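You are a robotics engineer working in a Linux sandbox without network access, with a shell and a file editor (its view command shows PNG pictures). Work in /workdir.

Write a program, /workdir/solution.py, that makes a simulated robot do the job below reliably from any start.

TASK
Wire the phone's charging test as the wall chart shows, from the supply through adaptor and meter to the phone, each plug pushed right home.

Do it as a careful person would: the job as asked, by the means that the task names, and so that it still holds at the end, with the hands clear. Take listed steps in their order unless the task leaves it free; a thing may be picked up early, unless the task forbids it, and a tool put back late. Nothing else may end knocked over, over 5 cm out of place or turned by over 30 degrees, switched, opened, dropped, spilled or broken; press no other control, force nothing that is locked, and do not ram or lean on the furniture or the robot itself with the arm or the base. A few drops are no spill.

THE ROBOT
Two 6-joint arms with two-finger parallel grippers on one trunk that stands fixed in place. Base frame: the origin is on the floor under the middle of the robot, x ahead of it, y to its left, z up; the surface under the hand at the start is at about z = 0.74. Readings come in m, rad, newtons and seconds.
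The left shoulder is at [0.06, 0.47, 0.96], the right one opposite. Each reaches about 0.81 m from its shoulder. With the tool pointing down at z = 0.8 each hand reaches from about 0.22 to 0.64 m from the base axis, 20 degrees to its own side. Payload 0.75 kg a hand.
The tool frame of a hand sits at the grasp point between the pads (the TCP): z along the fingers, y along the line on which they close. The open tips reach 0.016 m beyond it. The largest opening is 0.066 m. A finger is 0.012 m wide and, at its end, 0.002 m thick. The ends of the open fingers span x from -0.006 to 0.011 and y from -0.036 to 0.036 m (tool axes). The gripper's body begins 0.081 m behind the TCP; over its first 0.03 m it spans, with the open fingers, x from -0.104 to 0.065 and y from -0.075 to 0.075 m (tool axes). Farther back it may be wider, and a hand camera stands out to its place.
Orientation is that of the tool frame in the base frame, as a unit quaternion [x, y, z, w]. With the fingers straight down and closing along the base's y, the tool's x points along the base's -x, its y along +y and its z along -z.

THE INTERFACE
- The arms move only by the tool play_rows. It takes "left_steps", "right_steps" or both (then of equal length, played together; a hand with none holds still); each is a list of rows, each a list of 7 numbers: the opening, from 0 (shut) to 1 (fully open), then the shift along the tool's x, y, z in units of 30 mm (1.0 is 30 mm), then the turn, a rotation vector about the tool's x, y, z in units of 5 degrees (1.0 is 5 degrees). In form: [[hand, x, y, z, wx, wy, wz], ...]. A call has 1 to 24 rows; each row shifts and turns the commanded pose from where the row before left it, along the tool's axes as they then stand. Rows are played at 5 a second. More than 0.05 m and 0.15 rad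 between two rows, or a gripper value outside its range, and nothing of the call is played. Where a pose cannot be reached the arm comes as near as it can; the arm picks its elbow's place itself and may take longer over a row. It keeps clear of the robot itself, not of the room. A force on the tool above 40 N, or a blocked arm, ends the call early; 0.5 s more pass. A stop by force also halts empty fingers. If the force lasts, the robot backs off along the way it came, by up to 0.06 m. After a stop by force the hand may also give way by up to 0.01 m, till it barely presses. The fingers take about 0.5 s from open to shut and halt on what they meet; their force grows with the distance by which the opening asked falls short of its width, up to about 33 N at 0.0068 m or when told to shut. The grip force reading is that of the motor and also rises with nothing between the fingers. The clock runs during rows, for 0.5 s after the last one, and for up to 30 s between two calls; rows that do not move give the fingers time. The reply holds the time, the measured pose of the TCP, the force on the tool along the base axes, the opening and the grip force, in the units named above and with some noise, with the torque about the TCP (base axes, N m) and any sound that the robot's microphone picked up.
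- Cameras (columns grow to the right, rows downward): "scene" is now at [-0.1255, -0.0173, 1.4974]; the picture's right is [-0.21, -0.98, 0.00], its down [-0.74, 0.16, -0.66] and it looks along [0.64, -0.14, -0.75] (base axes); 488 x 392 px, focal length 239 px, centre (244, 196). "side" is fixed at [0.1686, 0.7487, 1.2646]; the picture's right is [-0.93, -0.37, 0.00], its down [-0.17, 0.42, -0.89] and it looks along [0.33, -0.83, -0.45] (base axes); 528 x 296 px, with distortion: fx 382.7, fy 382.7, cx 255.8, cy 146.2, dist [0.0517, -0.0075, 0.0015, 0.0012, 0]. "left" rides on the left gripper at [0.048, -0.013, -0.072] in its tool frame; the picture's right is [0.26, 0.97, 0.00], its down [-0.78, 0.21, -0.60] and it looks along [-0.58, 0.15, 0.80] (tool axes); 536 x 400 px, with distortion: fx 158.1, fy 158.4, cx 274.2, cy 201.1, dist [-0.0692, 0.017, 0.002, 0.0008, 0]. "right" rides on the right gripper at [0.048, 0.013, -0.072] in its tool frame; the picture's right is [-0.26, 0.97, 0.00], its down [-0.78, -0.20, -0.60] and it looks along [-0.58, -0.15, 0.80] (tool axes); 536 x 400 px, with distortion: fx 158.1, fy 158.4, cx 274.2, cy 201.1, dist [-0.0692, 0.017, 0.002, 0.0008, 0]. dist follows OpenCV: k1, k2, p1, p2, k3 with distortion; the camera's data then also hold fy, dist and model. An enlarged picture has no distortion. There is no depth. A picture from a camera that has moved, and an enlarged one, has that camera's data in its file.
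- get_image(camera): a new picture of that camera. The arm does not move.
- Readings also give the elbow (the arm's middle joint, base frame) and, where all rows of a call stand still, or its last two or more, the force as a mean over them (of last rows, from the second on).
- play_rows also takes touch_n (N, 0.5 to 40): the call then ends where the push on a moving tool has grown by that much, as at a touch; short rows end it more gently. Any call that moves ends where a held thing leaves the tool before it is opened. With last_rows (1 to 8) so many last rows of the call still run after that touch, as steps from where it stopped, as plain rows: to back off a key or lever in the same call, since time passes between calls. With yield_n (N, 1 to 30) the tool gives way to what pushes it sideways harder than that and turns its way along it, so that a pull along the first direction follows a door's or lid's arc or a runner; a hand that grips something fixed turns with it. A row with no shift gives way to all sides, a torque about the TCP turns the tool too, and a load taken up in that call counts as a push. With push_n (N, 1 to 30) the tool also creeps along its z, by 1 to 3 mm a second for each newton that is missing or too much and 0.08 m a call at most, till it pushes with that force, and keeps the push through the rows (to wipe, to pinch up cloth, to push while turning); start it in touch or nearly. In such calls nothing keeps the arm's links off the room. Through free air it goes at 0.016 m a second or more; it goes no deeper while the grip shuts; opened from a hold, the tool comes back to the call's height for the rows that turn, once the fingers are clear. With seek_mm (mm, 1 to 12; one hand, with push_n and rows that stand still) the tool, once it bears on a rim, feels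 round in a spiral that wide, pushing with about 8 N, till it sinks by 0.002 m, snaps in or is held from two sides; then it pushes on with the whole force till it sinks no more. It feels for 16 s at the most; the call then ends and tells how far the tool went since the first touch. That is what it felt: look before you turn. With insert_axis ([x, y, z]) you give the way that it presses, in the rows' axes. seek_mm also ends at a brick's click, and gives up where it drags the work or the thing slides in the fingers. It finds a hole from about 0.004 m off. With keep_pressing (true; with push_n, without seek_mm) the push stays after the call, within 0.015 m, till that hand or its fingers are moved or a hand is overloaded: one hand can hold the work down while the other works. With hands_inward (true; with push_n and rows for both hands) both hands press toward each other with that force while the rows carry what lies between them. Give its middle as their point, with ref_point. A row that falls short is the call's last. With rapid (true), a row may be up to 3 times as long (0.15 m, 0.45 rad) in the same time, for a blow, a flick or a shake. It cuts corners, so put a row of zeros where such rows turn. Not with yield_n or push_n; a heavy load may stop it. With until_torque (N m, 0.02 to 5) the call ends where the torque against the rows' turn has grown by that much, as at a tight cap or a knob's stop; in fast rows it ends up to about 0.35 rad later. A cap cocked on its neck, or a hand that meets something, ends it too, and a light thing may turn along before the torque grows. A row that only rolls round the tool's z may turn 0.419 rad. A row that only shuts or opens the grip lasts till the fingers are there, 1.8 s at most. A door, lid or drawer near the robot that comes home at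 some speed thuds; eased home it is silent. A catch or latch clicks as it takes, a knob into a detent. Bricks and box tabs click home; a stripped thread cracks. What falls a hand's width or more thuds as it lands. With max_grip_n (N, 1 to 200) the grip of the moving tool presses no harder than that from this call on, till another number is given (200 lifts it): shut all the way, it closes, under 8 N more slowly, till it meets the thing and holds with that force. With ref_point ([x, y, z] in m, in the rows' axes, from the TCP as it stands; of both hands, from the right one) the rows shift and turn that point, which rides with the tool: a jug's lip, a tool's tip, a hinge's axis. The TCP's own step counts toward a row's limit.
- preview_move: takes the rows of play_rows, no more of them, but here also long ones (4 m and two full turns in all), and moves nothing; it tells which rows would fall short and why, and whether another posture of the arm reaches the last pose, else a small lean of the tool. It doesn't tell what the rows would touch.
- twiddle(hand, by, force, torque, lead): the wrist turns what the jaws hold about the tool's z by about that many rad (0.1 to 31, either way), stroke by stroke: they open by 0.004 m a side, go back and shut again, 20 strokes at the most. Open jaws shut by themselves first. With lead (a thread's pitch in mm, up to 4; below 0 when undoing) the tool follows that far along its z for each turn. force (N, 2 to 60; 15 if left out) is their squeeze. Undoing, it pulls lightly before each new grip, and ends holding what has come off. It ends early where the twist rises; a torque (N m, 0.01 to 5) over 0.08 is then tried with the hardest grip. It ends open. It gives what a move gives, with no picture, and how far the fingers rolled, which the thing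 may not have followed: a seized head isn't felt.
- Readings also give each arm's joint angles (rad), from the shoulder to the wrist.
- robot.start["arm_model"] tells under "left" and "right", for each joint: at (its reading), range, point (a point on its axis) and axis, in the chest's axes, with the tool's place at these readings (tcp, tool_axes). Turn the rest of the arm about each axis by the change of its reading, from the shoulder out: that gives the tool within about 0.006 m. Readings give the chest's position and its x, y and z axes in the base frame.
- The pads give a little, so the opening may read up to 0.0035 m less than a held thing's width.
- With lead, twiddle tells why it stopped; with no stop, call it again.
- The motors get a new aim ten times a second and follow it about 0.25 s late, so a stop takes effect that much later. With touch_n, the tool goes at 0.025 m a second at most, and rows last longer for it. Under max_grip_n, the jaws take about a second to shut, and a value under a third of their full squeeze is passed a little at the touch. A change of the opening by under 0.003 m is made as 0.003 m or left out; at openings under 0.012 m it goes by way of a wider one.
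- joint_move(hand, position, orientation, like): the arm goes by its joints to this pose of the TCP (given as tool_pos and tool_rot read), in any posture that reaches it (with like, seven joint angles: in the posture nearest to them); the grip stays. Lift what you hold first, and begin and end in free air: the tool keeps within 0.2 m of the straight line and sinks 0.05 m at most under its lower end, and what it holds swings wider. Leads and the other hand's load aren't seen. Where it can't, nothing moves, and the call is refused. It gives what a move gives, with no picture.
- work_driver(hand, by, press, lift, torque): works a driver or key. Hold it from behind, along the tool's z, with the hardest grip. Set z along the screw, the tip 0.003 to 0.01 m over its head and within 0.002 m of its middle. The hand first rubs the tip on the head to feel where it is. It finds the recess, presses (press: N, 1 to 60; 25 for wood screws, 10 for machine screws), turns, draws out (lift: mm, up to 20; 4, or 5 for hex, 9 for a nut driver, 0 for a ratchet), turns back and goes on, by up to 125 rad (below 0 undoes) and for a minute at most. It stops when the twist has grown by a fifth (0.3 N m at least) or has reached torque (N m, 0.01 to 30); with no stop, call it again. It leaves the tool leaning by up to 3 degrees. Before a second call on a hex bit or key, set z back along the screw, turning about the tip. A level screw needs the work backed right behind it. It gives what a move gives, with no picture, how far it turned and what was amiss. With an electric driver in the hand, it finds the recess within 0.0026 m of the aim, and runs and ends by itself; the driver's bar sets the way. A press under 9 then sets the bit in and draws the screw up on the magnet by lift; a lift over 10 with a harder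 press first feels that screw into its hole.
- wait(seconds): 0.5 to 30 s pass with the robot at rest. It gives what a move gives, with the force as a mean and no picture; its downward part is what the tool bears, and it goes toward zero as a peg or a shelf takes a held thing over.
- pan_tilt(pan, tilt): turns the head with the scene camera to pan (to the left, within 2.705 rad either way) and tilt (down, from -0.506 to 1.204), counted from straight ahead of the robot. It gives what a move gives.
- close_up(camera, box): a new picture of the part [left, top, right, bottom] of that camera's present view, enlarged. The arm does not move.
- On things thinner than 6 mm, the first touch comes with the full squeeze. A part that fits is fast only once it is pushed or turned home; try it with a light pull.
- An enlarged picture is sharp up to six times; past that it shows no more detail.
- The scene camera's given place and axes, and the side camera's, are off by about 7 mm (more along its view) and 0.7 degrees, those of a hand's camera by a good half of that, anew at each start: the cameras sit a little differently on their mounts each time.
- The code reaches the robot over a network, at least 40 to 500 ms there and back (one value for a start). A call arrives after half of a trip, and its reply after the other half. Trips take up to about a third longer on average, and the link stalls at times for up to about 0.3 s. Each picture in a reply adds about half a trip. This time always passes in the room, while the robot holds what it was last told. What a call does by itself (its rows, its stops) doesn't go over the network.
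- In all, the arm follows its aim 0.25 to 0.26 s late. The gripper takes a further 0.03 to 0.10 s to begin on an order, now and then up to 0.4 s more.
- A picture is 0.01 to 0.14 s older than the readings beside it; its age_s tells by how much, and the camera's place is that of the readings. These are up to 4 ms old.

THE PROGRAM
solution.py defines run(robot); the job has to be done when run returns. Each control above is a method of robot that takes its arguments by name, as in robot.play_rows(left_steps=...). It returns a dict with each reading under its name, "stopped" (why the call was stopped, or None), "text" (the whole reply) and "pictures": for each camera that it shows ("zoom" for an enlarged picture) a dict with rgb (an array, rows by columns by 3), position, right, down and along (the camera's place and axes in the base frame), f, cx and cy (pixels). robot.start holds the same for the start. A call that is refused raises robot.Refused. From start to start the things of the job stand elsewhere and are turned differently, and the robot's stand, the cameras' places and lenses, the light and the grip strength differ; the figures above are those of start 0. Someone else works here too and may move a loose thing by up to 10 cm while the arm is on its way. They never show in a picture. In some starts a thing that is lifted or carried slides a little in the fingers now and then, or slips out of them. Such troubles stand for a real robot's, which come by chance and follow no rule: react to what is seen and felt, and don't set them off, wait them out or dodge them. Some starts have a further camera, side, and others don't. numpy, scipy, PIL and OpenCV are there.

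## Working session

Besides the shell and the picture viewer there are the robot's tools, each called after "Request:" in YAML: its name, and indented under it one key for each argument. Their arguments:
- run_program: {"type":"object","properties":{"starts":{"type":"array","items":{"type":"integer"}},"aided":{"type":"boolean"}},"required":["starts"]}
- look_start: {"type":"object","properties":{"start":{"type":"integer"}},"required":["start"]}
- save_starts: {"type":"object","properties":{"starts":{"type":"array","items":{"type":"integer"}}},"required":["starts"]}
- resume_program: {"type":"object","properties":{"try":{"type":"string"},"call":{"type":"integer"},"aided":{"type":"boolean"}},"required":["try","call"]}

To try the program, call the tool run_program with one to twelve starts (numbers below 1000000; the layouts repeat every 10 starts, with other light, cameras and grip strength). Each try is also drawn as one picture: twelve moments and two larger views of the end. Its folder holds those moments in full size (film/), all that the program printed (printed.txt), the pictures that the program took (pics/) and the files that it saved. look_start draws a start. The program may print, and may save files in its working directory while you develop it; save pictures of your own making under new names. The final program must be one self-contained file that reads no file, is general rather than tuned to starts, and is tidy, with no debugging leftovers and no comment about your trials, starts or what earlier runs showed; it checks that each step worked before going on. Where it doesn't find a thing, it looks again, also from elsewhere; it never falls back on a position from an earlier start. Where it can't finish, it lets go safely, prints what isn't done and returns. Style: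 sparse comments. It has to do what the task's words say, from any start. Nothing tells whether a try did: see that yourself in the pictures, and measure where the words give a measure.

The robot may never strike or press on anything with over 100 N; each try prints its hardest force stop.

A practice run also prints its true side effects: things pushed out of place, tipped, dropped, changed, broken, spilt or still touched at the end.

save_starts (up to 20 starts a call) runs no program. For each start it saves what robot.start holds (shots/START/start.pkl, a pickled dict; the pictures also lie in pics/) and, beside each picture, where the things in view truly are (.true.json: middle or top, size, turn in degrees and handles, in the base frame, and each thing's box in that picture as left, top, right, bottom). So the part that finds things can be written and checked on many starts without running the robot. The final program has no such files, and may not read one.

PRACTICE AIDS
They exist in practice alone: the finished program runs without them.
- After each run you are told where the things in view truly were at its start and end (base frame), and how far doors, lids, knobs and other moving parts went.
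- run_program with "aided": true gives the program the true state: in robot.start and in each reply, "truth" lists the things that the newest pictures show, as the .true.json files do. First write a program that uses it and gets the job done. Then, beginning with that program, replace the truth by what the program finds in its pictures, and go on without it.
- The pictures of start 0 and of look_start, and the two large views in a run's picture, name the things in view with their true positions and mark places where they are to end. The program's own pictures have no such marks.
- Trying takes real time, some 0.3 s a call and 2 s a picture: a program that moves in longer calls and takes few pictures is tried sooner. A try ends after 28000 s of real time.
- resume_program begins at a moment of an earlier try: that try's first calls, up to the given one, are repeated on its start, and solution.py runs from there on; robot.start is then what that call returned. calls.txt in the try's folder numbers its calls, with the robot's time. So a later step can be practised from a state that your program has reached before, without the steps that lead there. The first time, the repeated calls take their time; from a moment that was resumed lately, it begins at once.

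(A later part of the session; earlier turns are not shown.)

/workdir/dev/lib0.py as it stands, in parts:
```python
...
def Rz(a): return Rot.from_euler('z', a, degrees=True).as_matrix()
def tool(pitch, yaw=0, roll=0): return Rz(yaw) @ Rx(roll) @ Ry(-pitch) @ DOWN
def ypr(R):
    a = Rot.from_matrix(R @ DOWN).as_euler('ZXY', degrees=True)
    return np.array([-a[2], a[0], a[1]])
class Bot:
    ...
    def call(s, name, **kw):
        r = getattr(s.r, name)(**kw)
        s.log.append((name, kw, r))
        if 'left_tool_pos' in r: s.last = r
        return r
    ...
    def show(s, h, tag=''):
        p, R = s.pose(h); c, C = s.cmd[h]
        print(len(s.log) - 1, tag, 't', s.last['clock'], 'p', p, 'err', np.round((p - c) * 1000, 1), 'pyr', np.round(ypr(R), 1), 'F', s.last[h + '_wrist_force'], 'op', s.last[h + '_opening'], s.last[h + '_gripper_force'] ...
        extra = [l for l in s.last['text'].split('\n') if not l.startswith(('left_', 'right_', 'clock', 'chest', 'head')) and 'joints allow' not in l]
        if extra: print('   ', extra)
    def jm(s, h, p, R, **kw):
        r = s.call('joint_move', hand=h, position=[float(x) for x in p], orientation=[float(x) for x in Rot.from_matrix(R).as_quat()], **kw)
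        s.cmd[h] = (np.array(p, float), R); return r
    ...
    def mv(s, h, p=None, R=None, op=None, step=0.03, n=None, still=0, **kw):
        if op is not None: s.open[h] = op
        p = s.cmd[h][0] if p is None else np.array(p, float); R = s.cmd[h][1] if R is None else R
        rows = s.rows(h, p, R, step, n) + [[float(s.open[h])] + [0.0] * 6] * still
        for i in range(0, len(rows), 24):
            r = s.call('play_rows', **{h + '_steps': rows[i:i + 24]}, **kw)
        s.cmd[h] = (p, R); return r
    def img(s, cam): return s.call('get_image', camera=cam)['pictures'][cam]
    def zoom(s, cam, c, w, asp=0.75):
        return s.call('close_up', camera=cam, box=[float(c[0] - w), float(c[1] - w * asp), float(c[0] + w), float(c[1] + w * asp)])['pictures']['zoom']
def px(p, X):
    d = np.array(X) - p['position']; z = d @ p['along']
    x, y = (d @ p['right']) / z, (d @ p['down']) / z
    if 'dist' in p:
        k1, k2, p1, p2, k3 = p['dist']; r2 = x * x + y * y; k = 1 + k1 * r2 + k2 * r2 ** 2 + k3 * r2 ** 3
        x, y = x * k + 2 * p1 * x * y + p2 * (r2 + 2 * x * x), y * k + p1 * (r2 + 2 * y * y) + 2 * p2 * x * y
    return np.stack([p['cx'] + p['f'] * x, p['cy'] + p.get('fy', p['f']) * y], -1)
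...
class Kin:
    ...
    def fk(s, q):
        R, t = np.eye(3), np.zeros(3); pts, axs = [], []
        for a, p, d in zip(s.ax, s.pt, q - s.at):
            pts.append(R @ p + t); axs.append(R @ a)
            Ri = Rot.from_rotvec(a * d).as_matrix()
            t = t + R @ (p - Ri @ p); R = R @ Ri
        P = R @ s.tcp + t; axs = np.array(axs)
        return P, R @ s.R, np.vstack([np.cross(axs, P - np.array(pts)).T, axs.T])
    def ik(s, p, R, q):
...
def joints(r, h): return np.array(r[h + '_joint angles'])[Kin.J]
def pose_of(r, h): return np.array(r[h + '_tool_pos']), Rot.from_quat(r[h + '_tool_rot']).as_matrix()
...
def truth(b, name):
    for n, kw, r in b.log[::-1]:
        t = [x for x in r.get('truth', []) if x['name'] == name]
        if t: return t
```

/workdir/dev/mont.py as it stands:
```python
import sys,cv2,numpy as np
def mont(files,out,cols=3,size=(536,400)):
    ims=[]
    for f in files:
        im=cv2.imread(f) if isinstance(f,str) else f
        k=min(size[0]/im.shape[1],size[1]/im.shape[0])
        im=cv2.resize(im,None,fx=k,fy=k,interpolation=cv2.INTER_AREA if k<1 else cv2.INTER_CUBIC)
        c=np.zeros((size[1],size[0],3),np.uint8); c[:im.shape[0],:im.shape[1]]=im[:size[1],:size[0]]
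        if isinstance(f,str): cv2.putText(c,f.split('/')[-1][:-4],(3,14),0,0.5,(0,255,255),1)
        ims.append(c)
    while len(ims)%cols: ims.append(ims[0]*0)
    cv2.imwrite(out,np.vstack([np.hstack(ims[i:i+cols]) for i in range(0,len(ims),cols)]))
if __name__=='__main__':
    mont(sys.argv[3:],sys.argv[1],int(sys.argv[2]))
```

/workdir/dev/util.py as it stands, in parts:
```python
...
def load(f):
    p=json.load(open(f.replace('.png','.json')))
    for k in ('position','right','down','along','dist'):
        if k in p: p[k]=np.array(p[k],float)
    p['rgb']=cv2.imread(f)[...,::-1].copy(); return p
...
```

Request:
resume_program:
  try: "runs/006_start0"
  call: 30
  aided: true

```text
start 0: the program ran to its end; ended at 56 s after 9 calls; force stops 0; side effects: ts green a is still touched; picture: runs/007_start0/film.png
truly, at the start (base frame, m): black lead middle [0.261, 0.118, 0.744]; black test plug middle [0.349, 0.213, 0.745], turned -56.0 degrees; black test plug middle [0.375, 0.131, 0.745], turned -60.0 degrees; red lead middle [0.298, 0.026, 0.744]; red test plug middle [0.423, 0.025, 0.745], turned -107.0 degrees; red test plug middle [0.391, -0.05, 0.745], turned -112.0 degrees; white lead middle [0.33, -0.081, 0.742]; white wide plug middle [0.448, -0.078, 0.744], turned -108.0 degrees; white narrow plug middle [0.423, -0.153, 0.744], turned -108.0 degrees; green lead middle [0.263, -0.268, 0.742]; green wide plug middle [0.367, -0.212, 0.744], turned -82.0 degrees; green narrow plug middle [0.378, -0.292, 0.744], turned -82.0 degrees
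truly, at the end (base frame, m): black lead middle [0.261, 0.118, 0.744]; black test plug middle [0.349, 0.213, 0.745], turned -56.0 degrees; black test plug middle [0.375, 0.131, 0.745], turned -60.0 degrees; red lead middle [0.298, 0.026, 0.744]; red test plug middle [0.423, 0.025, 0.745], turned -107.0 degrees; red test plug middle [0.391, -0.05, 0.745], turned -112.0 degrees; white lead middle [0.33, -0.081, 0.742]; white wide plug middle [0.448, -0.078, 0.744], turned -108.0 degrees; white narrow plug middle [0.423, -0.153, 0.744], turned -108.0 degrees; green lead middle [0.32, -0.206, 0.748]; green wide plug middle [0.458, -0.195, 0.777], turned -87.0 degrees; green narrow plug middle [0.381, -0.293, 0.744], turned -107.0 degrees; purple lens cloth middle [0.493, 0.44, 0.754], its own corners [[0.519, 0.474, 0.741], [0.48, 0.554, 0.741], [0.355, 0.45, 0.757], [0.473, 0.389, 0.741]], 44% lying open
0  t 32.4 p [ 0.4461 -0.1957  0.7914] err [0. 0. 0.] pyr [35.   0.5 -0.2] F [-7.8, -4.7, 3.0] op 0.0159 32.5
    ['5.72 times; it has an f, cx and cy of its own']
3  t 35.7 p [ 0.4461 -0.1921  0.7914] err [-15.3   6.5 -19.4] pyr [34.3  3.7 -0.1] F [-0.5, 7.8, -10.9] op 0.0159 32.9
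   T [([0.458, -0.195, 0.777], -89.0, 89)]
7  t 54.8 p [ 0.4477 -0.1922  0.7903] err [-13.7   6.4 -20.5] pyr [35.4  5.8  1.6] F [-15.2, -1.3, 5.5] op 0.0157 32.5
    ['the right tool went since the first touch: [0.0017, -0.0002, -0.0018]']
   T [([0.458, -0.195, 0.777], -87.0, 100)]
```

```bash
cd /workdir; ls runs/007_start0/pics | tail -12; python3 dev/mont.py pics/a.png 2 $(ls runs/007_start0/pics/*zoom.png | tail -4); python3 - <<'EOF'
import sys; sys.path.insert(0,'dev')
from lib0 import *
log=pickle.load(open('runs/007_start0/log.pkl','rb'))
for n,kw,r in log:
    if 'right_tool_pos' in r: print(n,r['right_tool_pos'],ypr(pose_of(r,'right')[1]),r['right_wrist_force'],r['right_joint angles'])
print(log[0][2].keys())
EOF
```

```text
036_zoom.json
036_zoom.png
040_zoom.json
040_zoom.png
042_left.json
042_left.png
043_zoom.json
043_zoom.png
046_zoom.json
046_zoom.png
047_zoom.json
047_zoom.png
start [0.4461, -0.1957, 0.7914] [35.0216  0.5462 -0.1723] [-7.8, -4.7, 3.0] [0.789, 0.518, 0.0, 1.958, 2.002, -0.463, -1.365]
play_rows [0.4462, -0.1922, 0.7906] [34.69    3.1933 -0.1568] [-4.7, 3.5, -2.2] [0.784, 0.518, 0.0, 1.96, 2.0, -0.431, -1.407]
play_rows [0.4461, -0.1924, 0.7905] [34.4244  3.9243 -0.4962] [-0.7, 3.9, -7.7] [0.782, 0.517, 0.0, 1.96, 2.011, -0.428, -1.431]
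play_rows [0.4461, -0.1921, 0.7914] [34.3299  3.699  -0.063 ] [-0.5, 7.8, -10.9] [0.78, 0.513, 0.0, 1.962, 2.014, -0.422, -1.429]
play_rows [0.4477, -0.1922, 0.7903] [35.3932  5.8141  1.6347] [-15.2, -1.3, 5.5] [0.764, 0.508, 0.0, 1.99, 1.897, -0.365, -1.339]
dict_keys(['stopped', 'text', 'clock', 'left_tool_pos', 'left_tool_rot', 'left_wrist_force', 'left_wrist_torque', 'left_opening', 'left_gripper_force', 'left_joint angles', 'left_elbow', 'right_tool_pos', 'right_tool_rot', 'right_wrist_force', 'right_wrist_torque', 'right_opening', 'right_gripper_force', 'right_joint angles', 'right_elbow', 'chest position', 'chest axes', 'head pan, tilt', '5.72 times; it has an f, cx and cy of its own', 'truth', 'pictures', 'arm_model'])
```

View /workdir/pics/a.png

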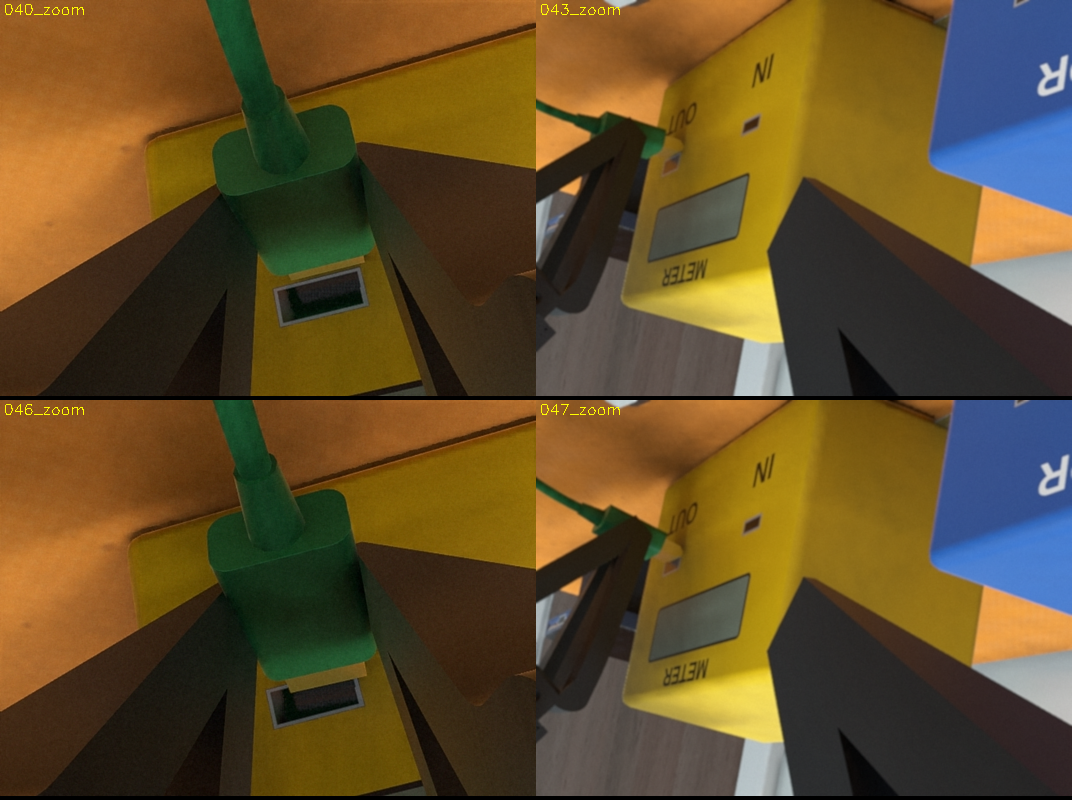

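```bash
cd /workdir; cat > dev/e5.py <<'EOF'
def main(b):
    h = 'right'
    K = Kin(b.r.start, h)
    b.jm('left', [0.3, 0.5, 1.0], tool(20))
    out = []
    for P0 in ([0.41, -0.2, 0.84], [0.44, 0.03, 0.84]):
        b.jm(h, P0, tool(35)); b.show(h)
        print(b.call('preview_move', right_steps=[[1, 0, 0, 0.1, 0, 0, 0]])['text'])
        q0 = K.ik(*b.cmd[h], joints(b.last, h))
        for j in range(6):
            A = [0.015, 0.04, 0.03, 0.02, 0.02, 0.02][j]
            for a in [0.5, 1, .75, .5, .25, 0, -.25, -.5, -.75, -1, -.75, -.5, -.25, 0, .25, .5, .75, 1, 0]:
                q = q0.copy(); q[j] += a * A
                p, R, _ = K.fk(q)
                b.mv(h, p, R, still=3)
                r = b.last
                out.append((j, a * A, q, joints(r, h), pose_of(r, h), r[h + '_wrist_force'], r[h + '_wrist_torque']))
    pickle.dump(out, open('id.pkl', 'wb'))
EOF
cat dev/lib0.py dev/e5.py > solution.py
```

```text
(no output)
```

Request:
run_program:
  starts: [0]

```text
start 0: the program ran to its end; ended at 381 s after 233 calls; force stops 0; side effects: none; picture: runs/008_start0/film.png
truly, at the start (base frame, m): black lead middle [0.261, 0.118, 0.744]; black test plug middle [0.349, 0.213, 0.745], turned -56.0 degrees; black test plug middle [0.375, 0.131, 0.745], turned -60.0 degrees; red lead middle [0.298, 0.026, 0.744]; red test plug middle [0.423, 0.025, 0.745], turned -107.0 degrees; red test plug middle [0.391, -0.05, 0.745], turned -112.0 degrees; white lead middle [0.33, -0.081, 0.742]; white wide plug middle [0.448, -0.078, 0.744], turned -108.0 degrees; white narrow plug middle [0.423, -0.153, 0.744], turned -108.0 degrees; green lead middle [0.263, -0.268, 0.742]; green wide plug middle [0.367, -0.212, 0.744],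 turned -82.0 degrees; green narrow plug middle [0.378, -0.292, 0.744], turned -82.0 degrees
truly, at the end (base frame, m): black lead middle [0.261, 0.118, 0.744]; black test plug middle [0.349, 0.213, 0.745], turned -56.0 degrees; black test plug middle [0.375, 0.131, 0.745], turned -60.0 degrees; red lead middle [0.298, 0.026, 0.744]; red test plug middle [0.423, 0.025, 0.745], turned -107.0 degrees; red test plug middle [0.391, -0.05, 0.745], turned -112.0 degrees; white lead middle [0.33, -0.081, 0.742]; white wide plug middle [0.448, -0.078, 0.744], turned -108.0 degrees; white narrow plug middle [0.423, -0.153, 0.744], turned -108.0 degrees; green lead middle [0.263, -0.268, 0.742]; green wide plug middle [0.367, -0.212, 0.744], turned -82.0 degrees; green narrow plug middle [0.378, -0.292, 0.744], turned -82.0 degrees; pink polishing cloth middle [0.29, 0.506, 0.758], its own corners [[0.293, 0.425, 0.741], [0.229, 0.519, 0.741], [0.258, 0.617, 0.752], [0.335, 0.453, 0.741]], 38% lying open; purple lens cloth middle [0.493, 0.44, 0.754], its own corners [[0.519, 0.474, 0.741], [0.48, 0.554, 0.741], [0.355, 0.45, 0.757], [0.473, 0.389, 0.741]], 44% lying open
2  t 4.8 p [ 0.4105 -0.2017  0.8385] err [ 0.5 -1.7 -1.5] pyr [34.6 -0.6 -0.4] F [1.8, 0.8, 4.0] op 0.0661 0.2
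every row is in reach
118  t 194.2 p [0.4387 0.0254 0.8298] err [ -1.3  -4.6 -10.2] pyr [34.6 -0.2 -0.8] F [-7.7, -15.2, 2.4] op 0.0661 0.0
every row is in reach
```

```bash
cd /workdir; python3 -c "import matplotlib; print(matplotlib.__version__)"; cat > dev/an2.py <<'EOF'
import sys; sys.path.insert(0,'dev')
from lib0 import *
d=sys.argv[1]
log=pickle.load(open(d+'/log.pkl','rb')); h='right'
K=Kin(log[0][2],h)
out=pickle.load(open(d+'/id.pkl','rb'))
for k in range(0,len(out),19):
    o=out[k:k+19]; j=o[0][0]
    q=np.array([K.ik(*x[4],x[3]) for x in o]); qc=np.array([x[2] for x in o]); qr=np.array([x[3] for x in o])
    tau=np.array([K.fk(x[3])[2].T@np.r_[x[5],x[6]] for x in o])
    print('joint',j,np.round(qc[0],2))
    np.set_printoptions(precision=1,linewidth=200,floatmode='fixed')
    print(' cmd ',np.array([x[1] for x in o])*1000)
    print(' e   ',(qc-q)[:,j]*1000)
    print(' tau ',tau[:,j]*(1 if j<3 else 10))
    np.set_printoptions(precision=2)
EOF
python3 dev/an2.py runs/008_start0
```

```text
joint 0 [ 0.86  0.33  2.06 -1.    0.54  1.68]
 cmd  [  7.5  15.0  11.2   7.5   3.8   0.0  -3.8  -7.5 -11.2 -15.0 -11.2  -7.5  -3.8   0.0   3.8   7.5  11.2  15.0   0.0]
 e    [ 3.0  1.0 -2.1 -2.4 -1.9 -2.4 -1.4 -3.4 -5.5 -2.3  2.0  5.6  2.4  2.7  3.3  1.4  2.1  3.1 -5.4]
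 tau  [ 0.1  0.1  0.4 -0.0  0.2  0.2  0.0  0.1  0.0 -0.1 -0.1 -0.5 -0.5 -0.4 -0.4 -0.1 -0.4 -0.4 -0.4]
joint 1 [ 0.85  0.35  2.06 -1.00  0.54  1.68]
 cmd  [ 20.0  40.0  30.0  20.0  10.0   0.0 -10.0 -20.0 -30.0 -40.0 -30.0 -20.0 -10.0   0.0  10.0  20.0  30.0  40.0   0.0]
 e    [ -3.9  -4.9 -14.7 -24.7 -26.3 -27.3 -28.5 -28.3 -28.5 -27.9 -17.1  -6.5  -1.6  -4.2  -1.7  -1.0  -1.6  -3.2 -25.1]
 tau  [-1.0 -0.3  0.3  0.7  1.9  2.0  1.7  1.7  2.7  1.1  0.4 -1.2 -0.9 -0.4 -0.7 -0.7 -0.8 -0.8  1.8]
joint 2 [ 0.85  0.33  2.08 -1.00  0.54  1.68]
 cmd  [ 15.0  30.0  22.5  15.0   7.5   0.0  -7.5 -15.0 -22.5 -30.0 -22.5 -15.0  -7.5   0.0   7.5  15.0  22.5  30.0   0.0]
 e    [ -1.5   2.4  -6.1 -12.5  -6.5 -12.4  -8.0  -9.6  -9.7  -9.5  -3.0  -0.1   3.9  -0.4  -0.3   5.1   3.9   2.0 -11.3]
 tau  [-0.7 -2.2 -0.7  1.6  2.2  2.1  1.1  1.3  2.1  1.3 -1.5 -2.3 -1.8 -1.9 -1.6 -1.2 -1.9 -1.9  0.7]
joint 3 [ 0.85  0.33  2.06 -0.99  0.54  1.68]
 cmd  [ 10.0  20.0  15.0  10.0   5.0   0.0  -5.0 -10.0 -15.0 -20.0 -15.0 -10.0  -5.0   0.0   5.0  10.0  15.0  20.0   0.0]
 e    [  1.5  -3.4  -6.7  -7.0 -13.6 -16.7   0.7  -0.0  -0.5  -4.1   1.3   0.5   2.7   2.9   8.0   7.2  -4.8  -0.6  -6.0]
 tau  [ 3.0  2.6  2.7  2.6  4.9  3.0  0.2  0.9  1.0 -1.3 -1.0 -0.4  0.1  0.4 -0.6  0.1 -0.6  1.3 -0.5]
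joint 4 [ 0.85  0.33  2.06 -1.00  0.55  1.68]
 cmd  [ 10.0  20.0  15.0  10.0   5.0   0.0  -5.0 -10.0 -15.0 -20.0 -15.0 -10.0  -5.0   0.0   5.0  10.0  15.0  20.0   0.0]
 e    [  2.6   6.6   1.6  -4.1  -7.4  -4.8 -10.0  -1.2  -6.4  -0.9   4.4  -3.7   3.7   5.4   2.4   0.5   5.5   1.4  -1.1]
 tau  [-3.2 -3.6 -1.1 -0.2  3.2  1.5  2.3 -0.9  1.6 -0.8 -2.5  0.4 -2.3 -2.9  0.9 -3.5 -1.6  1.8  0.4]
joint 5 [ 0.85  0.33  2.06 -1.00  0.54  1.69]
 cmd  [ 10.0  20.0  15.0  10.0   5.0   0.0  -5.0 -10.0 -15.0 -20.0 -15.0 -10.0  -5.0   0.0   5.0  10.0  15.0  20.0   0.0]
 e    [ 13.9   4.0  -1.0  -7.5  -8.3 -13.4  -0.7  12.6   8.5   4.4   9.8  -4.9  -0.3   4.7   5.2   5.2  -0.4   4.6 -13.3]
 tau  [-0.5  0.8  0.6  0.7 -1.0 -0.3 -1.0 -0.0 -0.0 -0.8 -1.1  0.8  0.8  0.4 -0.8 -0.5 -0.8 -0.9  0.1]
joint 0 [ 1.09  0.95  0.91 -0.62  1.06  1.33]
 cmd  [  7.5  15.0  11.2   7.5   3.8   0.0  -3.8  -7.5 -11.2 -15.0 -11.2  -7.5  -3.8   0.0   3.8   7.5  11.2  15.0   0.0]
 e    [ 0.7  0.6 -3.1 -4.1 -5.3 -5.3 -5.7 -4.5 -4.6 -2.1  1.4  4.3  3.8  2.3  3.0  4.3  3.1  3.1 -2.4]
 tau  [-1.0 -0.6  0.0 -0.6 -1.8 -1.6 -0.9 -1.4 -0.4 -1.8 -1.4 -1.1  0.2 -0.6 -0.4  0.1 -0.1 -0.2  0.0]
joint 1 [ 1.08  0.97  0.91 -0.62  1.06  1.33]
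 cmd  [ 20.0  40.0  30.0  20.0  10.0   0.0 -10.0 -20.0 -30.0 -40.0 -30.0 -20.0 -10.0   0.0  10.0  20.0  30.0  40.0   0.0]
 e    [ -7.9 -10.6 -21.6 -30.4 -39.0 -40.9 -40.9 -38.6 -38.9 -42.3 -29.7 -19.6 -10.2  -4.1  -5.7  -3.0  -4.0  -4.3 -37.4]
 tau  [-1.5  0.1  1.1  2.7  0.7  0.8  0.1  0.3  1.0  2.3  1.4 -0.3 -1.2 -2.0  0.1 -0.4 -0.5 -0.8  2.4]
joint 2 [ 1.08  0.95  0.92 -0.62  1.06  1.33]
 cmd  [ 15.0  30.0  22.5  15.0   7.5   0.0  -7.5 -15.0 -22.5 -30.0 -22.5 -15.0  -7.5   0.0   7.5  15.0  22.5  30.0   0.0]
 e    [-10.0  -4.7 -11.8 -15.8 -15.0 -17.7 -19.6 -24.6 -22.0 -19.8 -13.6  -6.4 -14.8 -11.5 -15.5  -9.1 -10.2  -6.8 -13.6]
 tau  [-3.4 -1.7 -3.1 -2.5  1.6  1.4  1.8  0.5  1.6  1.9  2.3 -3.0 -3.7 -1.9 -2.0 -2.6 -1.3 -0.8  2.5]
joint 3 [ 1.08  0.95  0.91 -0.61  1.06  1.33]
 cmd  [ 10.0  20.0  15.0  10.0   5.0   0.0  -5.0 -10.0 -15.0 -20.0 -15.0 -10.0  -5.0   0.0   5.0  10.0  15.0  20.0   0.0]
 e    [ -4.5   5.3   0.1  -5.2  -9.0  -5.0 -10.4  -0.8  -5.9  -8.1  -3.5   1.1   5.3  -1.2   3.6   1.2   6.4  -1.9  -8.1]
 tau  [ 3.7 -1.4  1.9 -0.7 -1.2  2.5  3.2 -0.1 -0.1  4.0 -0.6 -0.7 -3.4  1.4 -0.4 -2.0 -1.9  3.0 -0.6]
joint 4 [ 1.08  0.95  0.91 -0.62  1.07  1.33]
 cmd  [ 10.0  20.0  15.0  10.0   5.0   0.0  -5.0 -10.0 -15.0 -20.0 -15.0 -10.0  -5.0   0.0   5.0  10.0  15.0  20.0   0.0]
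 e    [  4.5   1.4 -10.8   5.3   0.3  -5.4   3.1  -3.0  -5.9  -5.5  -1.0   4.4   7.5  -2.3   1.5  -4.7   0.2   1.2  -2.8]
 tau  [ -8.0   6.1  23.2 -20.4   3.4  -4.7 -14.5  20.5  19.8  -5.3   2.7 -11.1   1.1  17.7  -7.9  23.9  -7.0   9.6  -0.2]
joint 5 [ 1.08  0.95  0.91 -0.62  1.06  1.34]
 cmd  [ 10.0  20.0  15.0  10.0   5.0   0.0  -5.0 -10.0 -15.0 -20.0 -15.0 -10.0  -5.0   0.0   5.0  10.0  15.0  20.0   0.0]
 e    [ 5.6  6.5  0.8  0.3  6.6  0.3 -0.2 -5.8 -3.6 -2.9  2.0  5.7  8.9  2.6  8.0 -0.6  6.0  6.0 -4.2]
 tau  [-0.6 -0.0 -0.4 -0.5 -0.2 -0.3  0.8  1.0 -0.2 -0.3  0.1 -0.4 -0.2  0.0 -0.4  0.3  0.1 -0.8 -0.2]Traceback (most recent call last):
  File "<string>", line 1, in <module>
    import matplotlib; print(matplotlib.__version__)
    ^^^^^^^^^^^^^^^^^
ModuleNotFoundError: No module named 'matplotlib'
```

```bash
cd /workdir; cat > dev/an2.py <<'EOF'
import sys; sys.path.insert(0,'dev')
from lib0 import *
d=sys.argv[1]
log=pickle.load(open(d+'/log.pkl','rb')); h='right'
K=Kin(log[0][2],h)
out=pickle.load(open(d+'/id.pkl','rb'))
U=2*np.pi/4096
for k in [int(a) for a in sys.argv[2:]]:
    o=out[k*19:k*19+19]; j=o[0][0]
    print('joint',j)
    for x in o:
        q=np.round(x[3]/U)*U
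        P,R,J=K.fk(q)
        print('%6.1f'%(x[1]*1000),np.round((x[2]-q)*1000,1),np.round(x[3]/U,1),'fk',np.round((P-x[4][0])*1000,1),x[5],x[6])
EOF
python3 dev/an2.py runs/008_start0 3 10
```

```text
joint 3
  10.0 [  0.5 -17.  -11.   -2.9  -1.3   3.8] [ 556.1  228.8 1350.7 -641.5  352.7 1091.3] fk [-0.6 -0.4 -0. ] [-2.2, -2.7, -2.5] [0.0, -0.05, 0.05]
  20.0 [  0.5 -17.   -8.   -2.1  -1.3   6.9] [ 556.1  228.8 1349.4 -634.9  352.7 1088.7] fk [-0.1  0.1  0.4] [-2.6, -3.4, -2.0] [0.13, -0.01, 0.22]
  15.0 [  0.5 -17.   -6.4  -8.6  -2.8   6.9] [ 556.1  228.8 1348.1 -633.6  354.  1088.7] fk [-0.2  0.   0.2] [-1.9, -4.1, -2.4] [0.16, 0.0, 0.19]
  10.0 [  0.5 -17.   -4.9 -10.6  -2.8   8.4] [ 556.1  228.8 1346.8 -636.3  354.  1088. ] fk [0.  0.2 0.4] [-1.3, -0.2, -0.9] [-0.03, 0.06, -0.11]
   5.0 [  0.5 -17.   -4.9 -14.   -2.8   9.9] [ 556.1  228.8 1346.8 -636.9  354.  1086.7] fk [ 0.  -0.1  0.1] [-2.6, -2.5, -1.6] [0.12, 0.07, -0.08]
   0.0 [  0.5 -17.   -4.9 -19.   -2.8  14.5] [ 556.1  228.8 1346.8 -636.9  354.  1084.1] fk [-0.2 -0.3 -0.2] [-1.5, -1.3, -1.3] [0.05, 0.03, -0.06]
  -5.0 [  0.5 -17.   -3.4   3.6  -2.8  -3.9] [ 556.1  228.8 1346.2 -654.5  354.  1095.8] fk [ 0.2 -0.2  0.1] [0.2, -1.1, -1.6] [0.16, 0.01, 0.19]
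 -10.0 [  0.5 -17.   -3.4  -1.4  -2.8  -3.9] [ 556.1  228.8 1346.2 -654.5  354.  1095.8] fk [ 0.1 -0.3 -0. ] [-0.7, 0.1, -1.0] [0.15, -0.01, 0.12]
 -15.0 [  0.5 -17.   -3.4   1.3  -2.8  -3.9] [ 556.1  228.8 1346.2 -659.7  354.  1096.5] fk [ 0.1 -0.2 -0.2] [-0.3, 0.0, 0.2] [-0.08, 0.0, -0.16]
 -20.0 [  0.5 -17.   -3.4  -3.7   1.8   0.7] [ 556.1  228.8 1346.2 -659.7  351.4 1093.2] fk [-0.3  0.2 -0.3] [1.1, 1.6, -0.8] [-0.29, -0.04, -0.11]
 -15.0 [  0.5 -17.   -3.4   1.3   1.8   0.7] [ 556.1  228.8 1346.2 -659.7  351.4 1093.2] fk [-0.2  0.3 -0.3] [0.9, 1.6, -1.8] [-0.22, -0.08, -0.04]
 -10.0 [  0.5 -15.5  -3.4  -1.4   1.8   0.7] [ 556.1  227.5 1346.2 -655.2  351.4 1092.6] fk [-0.1  0.3  0.3] [0.4, -0.4, -0.8] [0.05, -0.04, 0.08]
  -5.0 [  0.5 -15.5  -3.4  -2.5   1.8   0.7] [ 556.1  227.5 1346.2 -650.6  351.4 1092.6] fk [-0.2  0.3  0.2] [0.4, -2.1, -1.2] [0.03, -0.06, 0.05]
   0.0 [  0.5 -15.5  -3.4   0.9   1.8   0.7] [ 556.1  227.5 1346.2 -649.9  351.4 1092.6] fk [-0.1  0.3  0. ] [-0.2, -1.1, -1.7] [-0.02, -0.03, 0.09]
   5.0 [  0.5 -15.5  -3.4   4.4   1.8   0.7] [ 556.1  227.5 1346.2 -648.6  351.4 1092.6] fk [-0.2  0.2 -0.1] [0.9, 1.3, -1.8] [-0.08, -0.03, 0.03]
  10.0 [  0.5 -15.5  -3.4   4.8  -2.8   0.7] [ 556.1  227.5 1346.2 -646.   354.  1092.6] fk [ 0.  -0.1 -0.1] [-0.3, -0.1, -1.5] [0.13, -0.03, 0.2]
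  15.0 [  0.5 -15.5  -3.4  -7.1  -2.8   5.3] [ 556.1  227.5 1346.2 -634.9  354.  1090. ] fk [-0.1 -0.2 -0. ] [0.5, -0.5, -0.9] [0.01, -0.01, 0.1]
  20.0 [  0.5 -15.5  -3.4  -2.1  -2.8   5.3] [ 556.1  227.5 1346.2 -634.9  354.  1090. ] fk [-0.2 -0.3 -0.1] [-0.7, -0.6, -1.5] [0.06, -0.01, 0.06]
   0.0 [  0.5 -15.5  -3.4  -5.2  -1.3   0.7] [ 556.1  227.5 1346.2 -646.   352.7 1092.6] fk [-0.3 -0.  -0.3] [2.1, 3.0, -0.8] [-0.12, 0.07, -0.18]
joint 4
  10.0 [  1.2 -19.5 -11.6  -1.4   4.4  -0. ] [ 705.4  629.1  599.7 -401.6  696.2  865.7] fk [ 0.5 -0.6 -0.2] [2.1, 2.5, -0.6] [0.22, 0.05, 0.14]
  20.0 [  1.2 -18.  -11.6  -1.4   2.1  -0. ] [ 705.4  627.8  599.7 -401.6  704.1  865.7] fk [ 0.7 -0.7  0.7] [-0.8, -4.3, -0.3] [0.18, -0.11, 0.17]
  15.0 [  1.2 -19.5  -4.   -1.4  -7.5  -0. ] [ 705.4  629.1  595.2 -401.6  706.7  865.7] fk [ 0.5 -0.3  0.2] [-5.6, -12.0, 0.7] [0.11, -0.16, 0.19]
  10.0 [  1.2 -18.   -8.6  -1.4   1.3  -0. ] [ 705.4  627.8  598.4 -401.6  697.5  865.7] fk [ 1.1 -0.2  1.2] [5.7, 10.6, -0.5] [-0.2, 0.05, -0.12]
   5.0 [  1.2 -18.   -8.6  -1.4  -3.7  -0. ] [ 705.4  627.8  598.4 -401.6  697.5  865.7] fk [ 1.1 -0.2  1.2] [-0.7, -1.8, -0.4] [0.01, -0.08, 0.03]
   0.0 [  1.2 -18.   -8.6  -1.4  -4.1  -0. ] [ 705.4  627.8  598.4 -401.6  694.9  865.7] fk [ 0.9 -0.1  0.9] [0.6, 3.4, 0.7] [-0.23, 0.01, -0.08]
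  -5.0 [  1.2 -18.  -13.2  -1.4   3.2  -0. ] [ 705.4  627.8  601.1 -401.6  687.1  865.7] fk [ 0.8 -0.4  0.3] [3.7, 7.7, -0.3] [-0.18, 0.02, -0.07]
 -10.0 [  1.2 -18.  -11.6  -4.5  -1.8   3.1] [ 705.4  627.8  599.7 -400.3  687.1  864.4] fk [ 0.5 -0.1  0.3] [-5.3, -10.0, -0.8] [0.06, -0.14, 0.08]
 -15.0 [  1.2 -18.   -8.6  -4.5  -6.8   3.1] [ 705.4  627.8  598.4 -400.3  687.1  864.4] fk [ 0.9 -0.3  0.6] [-4.2, -8.5, -0.3] [-0.19, -0.07, -0.04]
 -20.0 [  1.2 -18.   -8.6  -4.5  -5.7   3.1] [ 705.4  627.8  598.4 -399.6  682.5  864.4] fk [ 0.5 -0.6  0.6] [1.4, 3.7, -1.0] [-0.24, -0.07, -0.07]
 -15.0 [  1.2 -18.   -8.6  -4.5  -0.7   3.1] [ 705.4  627.8  598.4 -399.6  682.5  864.4] fk [ 0.5 -0.7  0.5] [-1.2, -1.9, 0.0] [0.08, -0.07, 0.11]
 -10.0 [  1.2 -18.   -8.6  -4.5   4.3   3.1] [ 705.4  627.8  598.4 -399.6  682.5  864.4] fk [ 0.5 -0.6  0.5] [3.0, 5.6, -0.4] [-0.08, -0.05, -0.05]
  -5.0 [  1.2 -18.   -8.6  -4.5   4.7   6.1] [ 705.4  627.8  598.4 -399.6  685.8  862.5] fk [ 0.8 -0.4  0.5] [-0.7, -1.4, -0.5] [0.14, -0.11, 0.12]
   0.0 [  1.2 -18.   -7.   -4.5  -2.5   6.1] [ 705.4  627.8  597.1 -399.6  694.3  862.5] fk [ 0.6 -0.3  0.8] [-5.3, -9.0, -0.2] [0.13, -0.11, 0.12]
   5.0 [  1.2 -18.   -7.   -4.5   2.5   6.1] [ 705.4  627.8  597.1 -399.6  694.3  862.5] fk [ 0.6 -0.3  0.7] [1.5, 4.0, -0.5] [-0.06, -0.06, -0.01]
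  10.0 [  1.2 -18.   -5.5  -4.5  -4.8   3.1] [ 705.4  627.8  596.5 -399.6  702.1  864.4] fk [ 0.8 -0.3  0.9] [-5.6, -12.3, -0.4] [0.16, -0.12, 0.15]
  15.0 [  1.2 -18.   -5.5  -4.5   0.2   3.1] [ 705.4  627.8  596.5 -399.6  702.1  864.4] fk [ 0.8 -0.3  0.8] [1.6, 4.0, -0.4] [-0.14, 0.03, -0.03]
  20.0 [  1.2 -18.   -7.   -4.5   0.6   6.1] [ 705.4  627.8  597.1 -399.6  705.4  862.5] fk [ 0.7 -0.1  0.6] [-3.2, -5.4, -1.0] [0.18, -0.16, 0.11]
   0.0 [  1.2 -18.   -7.   -4.5  -2.5   6.1] [ 705.4  627.8  597.1 -399.6  694.3  862.5] fk [ 0.6 -0.2  0.9] [0.2, 1.1, -0.5] [-0.21, -0.03, -0.05]
```

```bash
cd /workdir; cat > dev/e2.py <<'EOF'
def main(b):
    fx = 0.512; By = 0.086
    b.jm('left', [0.3, 0.55, 1.0], tool(20))
    def views(h, ys):
        for y in ys:
            for yaw, d, z, pit in ((0, 0.08, 0.87, 35), (25 if h == 'right' else -25, 0.07, 0.85, 40)):
                c = np.array([fx, y, 0.785])
                P = c + Rz(yaw) @ [-d, 0, 0]; P[2] = z
                try: b.jm(h, P, tool(pit, yaw))
                except b.r.Refused: continue
                p = b.img(h)
                b.zoom(h, px(p, c), 85)
    def plugs(h, name, i=0):
        t = truth(b, name)[i]; c = np.array(t['centre']); print(t)
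        for yaw, pit, up in ((0, 10, 0.035), (70 if h == 'right' else -70, 30, 0.03)):
            R = tool(pit, t['yaw'] + 90 + yaw)
            try: b.jm(h, c + [0, 0, up] + R @ [-0.012, 0, 0], R)
            except b.r.Refused: continue
            p = b.img(h)
            b.zoom(h, px(p, c), 48)
    views('right', (By - 0.355, By - 0.195, By))
    plugs('right', 'white wide plug'); plugs('right', 'green narrow plug')
    b.jm('right', [0.3, -0.55, 1.0], tool(20))
    views('left', (By + 0.19, By))
    plugs('left', 'black test plug'); plugs('left', 'red test plug', 1)
EOF
cat dev/lib0.py dev/e2.py > solution.py
```

```text
(no output)
```

Request:
run_program:
  starts: [14]
  aided: true

```text
start 14: the program ran to its end; ended at 45 s after 54 calls; force stops 1, the hardest at 40 N; side effects: ts red b is still touched; picture: runs/009_start14/film.png
truly, at the start (base frame, m): black lead middle [0.281, 0.27, 0.743]; black test plug middle [0.402, 0.275, 0.745], turned -106.0 degrees; black test plug middle [0.38, 0.199, 0.746], turned -106.0 degrees; red lead middle [0.383, 0.18, 0.743]; red test plug middle [0.494, 0.244, 0.745], turned -110.0 degrees; red test plug middle [0.466, 0.168, 0.745], turned -110.0 degrees; white lead middle [0.327, -0.006, 0.742]; white wide plug middle [0.44, -0.042, 0.744], turned -127.0 degrees; white narrow plug middle [0.391, -0.105, 0.744], turned -127.0 degrees; green lead middle [0.326, -0.286, 0.742]; green wide plug middle [0.441, -0.256, 0.744], turned -95.0 degrees; green narrow plug middle [0.433, -0.336, 0.744], turned -95.0 degrees
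truly, at the end (base frame, m): black lead middle [0.281, 0.27, 0.743]; black test plug middle [0.402, 0.275, 0.745], turned -106.0 degrees; black test plug middle [0.38, 0.198, 0.745], turned -107.0 degrees; red lead middle [0.387, 0.178, 0.743]; red test plug middle [0.503, 0.246, 0.746], turned -98.0 degrees; red test plug middle [0.462, 0.151, 0.746], turned -128.0 degrees; white lead middle [0.328, -0.007, 0.742]; white wide plug middle [0.437, -0.051, 0.744], turned -135.0 degrees; white narrow plug middle [0.391, -0.105, 0.744], turned -127.0 degrees; green lead middle [0.326, -0.286, 0.742]; green wide plug middle [0.441, -0.256, 0.744], turned -95.0 degrees; green narrow plug middle [0.433, -0.331, 0.744], turned -89.0 degrees; purple lens cloth middle [0.543, 0.49, 0.754], its own corners [[0.569, 0.524, 0.741], [0.53, 0.604, 0.741], [0.405, 0.5, 0.757], [0.523, 0.439, 0.741]], 44% lying open; pink polishing cloth middle [0.34, 0.556, 0.758], its own corners [[0.343, 0.475, 0.741], [0.279, 0.569, 0.741], [0.308, 0.667, 0.752], [0.385, 0.503, 0.741]], 38% lying open
{'name': 'white wide plug', 'centre': [0.44, -0.042, 0.744], 'size': [0.017, 0.009, 0.033], 'yaw': -127.0, 'tilt': 90, 'foot_top_z': [0.74, 0.749]}
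{'name': 'green narrow plug', 'centre': [0.433, -0.336, 0.744], 'size': [0.013, 0.008, 0.03], 'yaw': -95.0, 'tilt': 90, 'foot_top_z': [0.74, 0.748]}
{'name': 'black test plug', 'centre': [0.402, 0.275, 0.745], 'size': [0.011, 0.011, 0.044], 'yaw': -106.0, 'tilt': 90, 'foot_top_z': [0.74, 0.751]}
{'name': 'red test plug', 'centre': [0.466, 0.168, 0.745], 'size': [0.011, 0.011, 0.044], 'yaw': -110.0, 'tilt': 90, 'foot_top_z': [0.74, 0.751]}
```

```bash
cd /workdir; ls runs/009_start14/pics/*zoom.png | wc -l; python3 dev/mont.py pics/a.png 4 $(ls runs/009_start14/pics/*zoom.png)
```

```text
17
```

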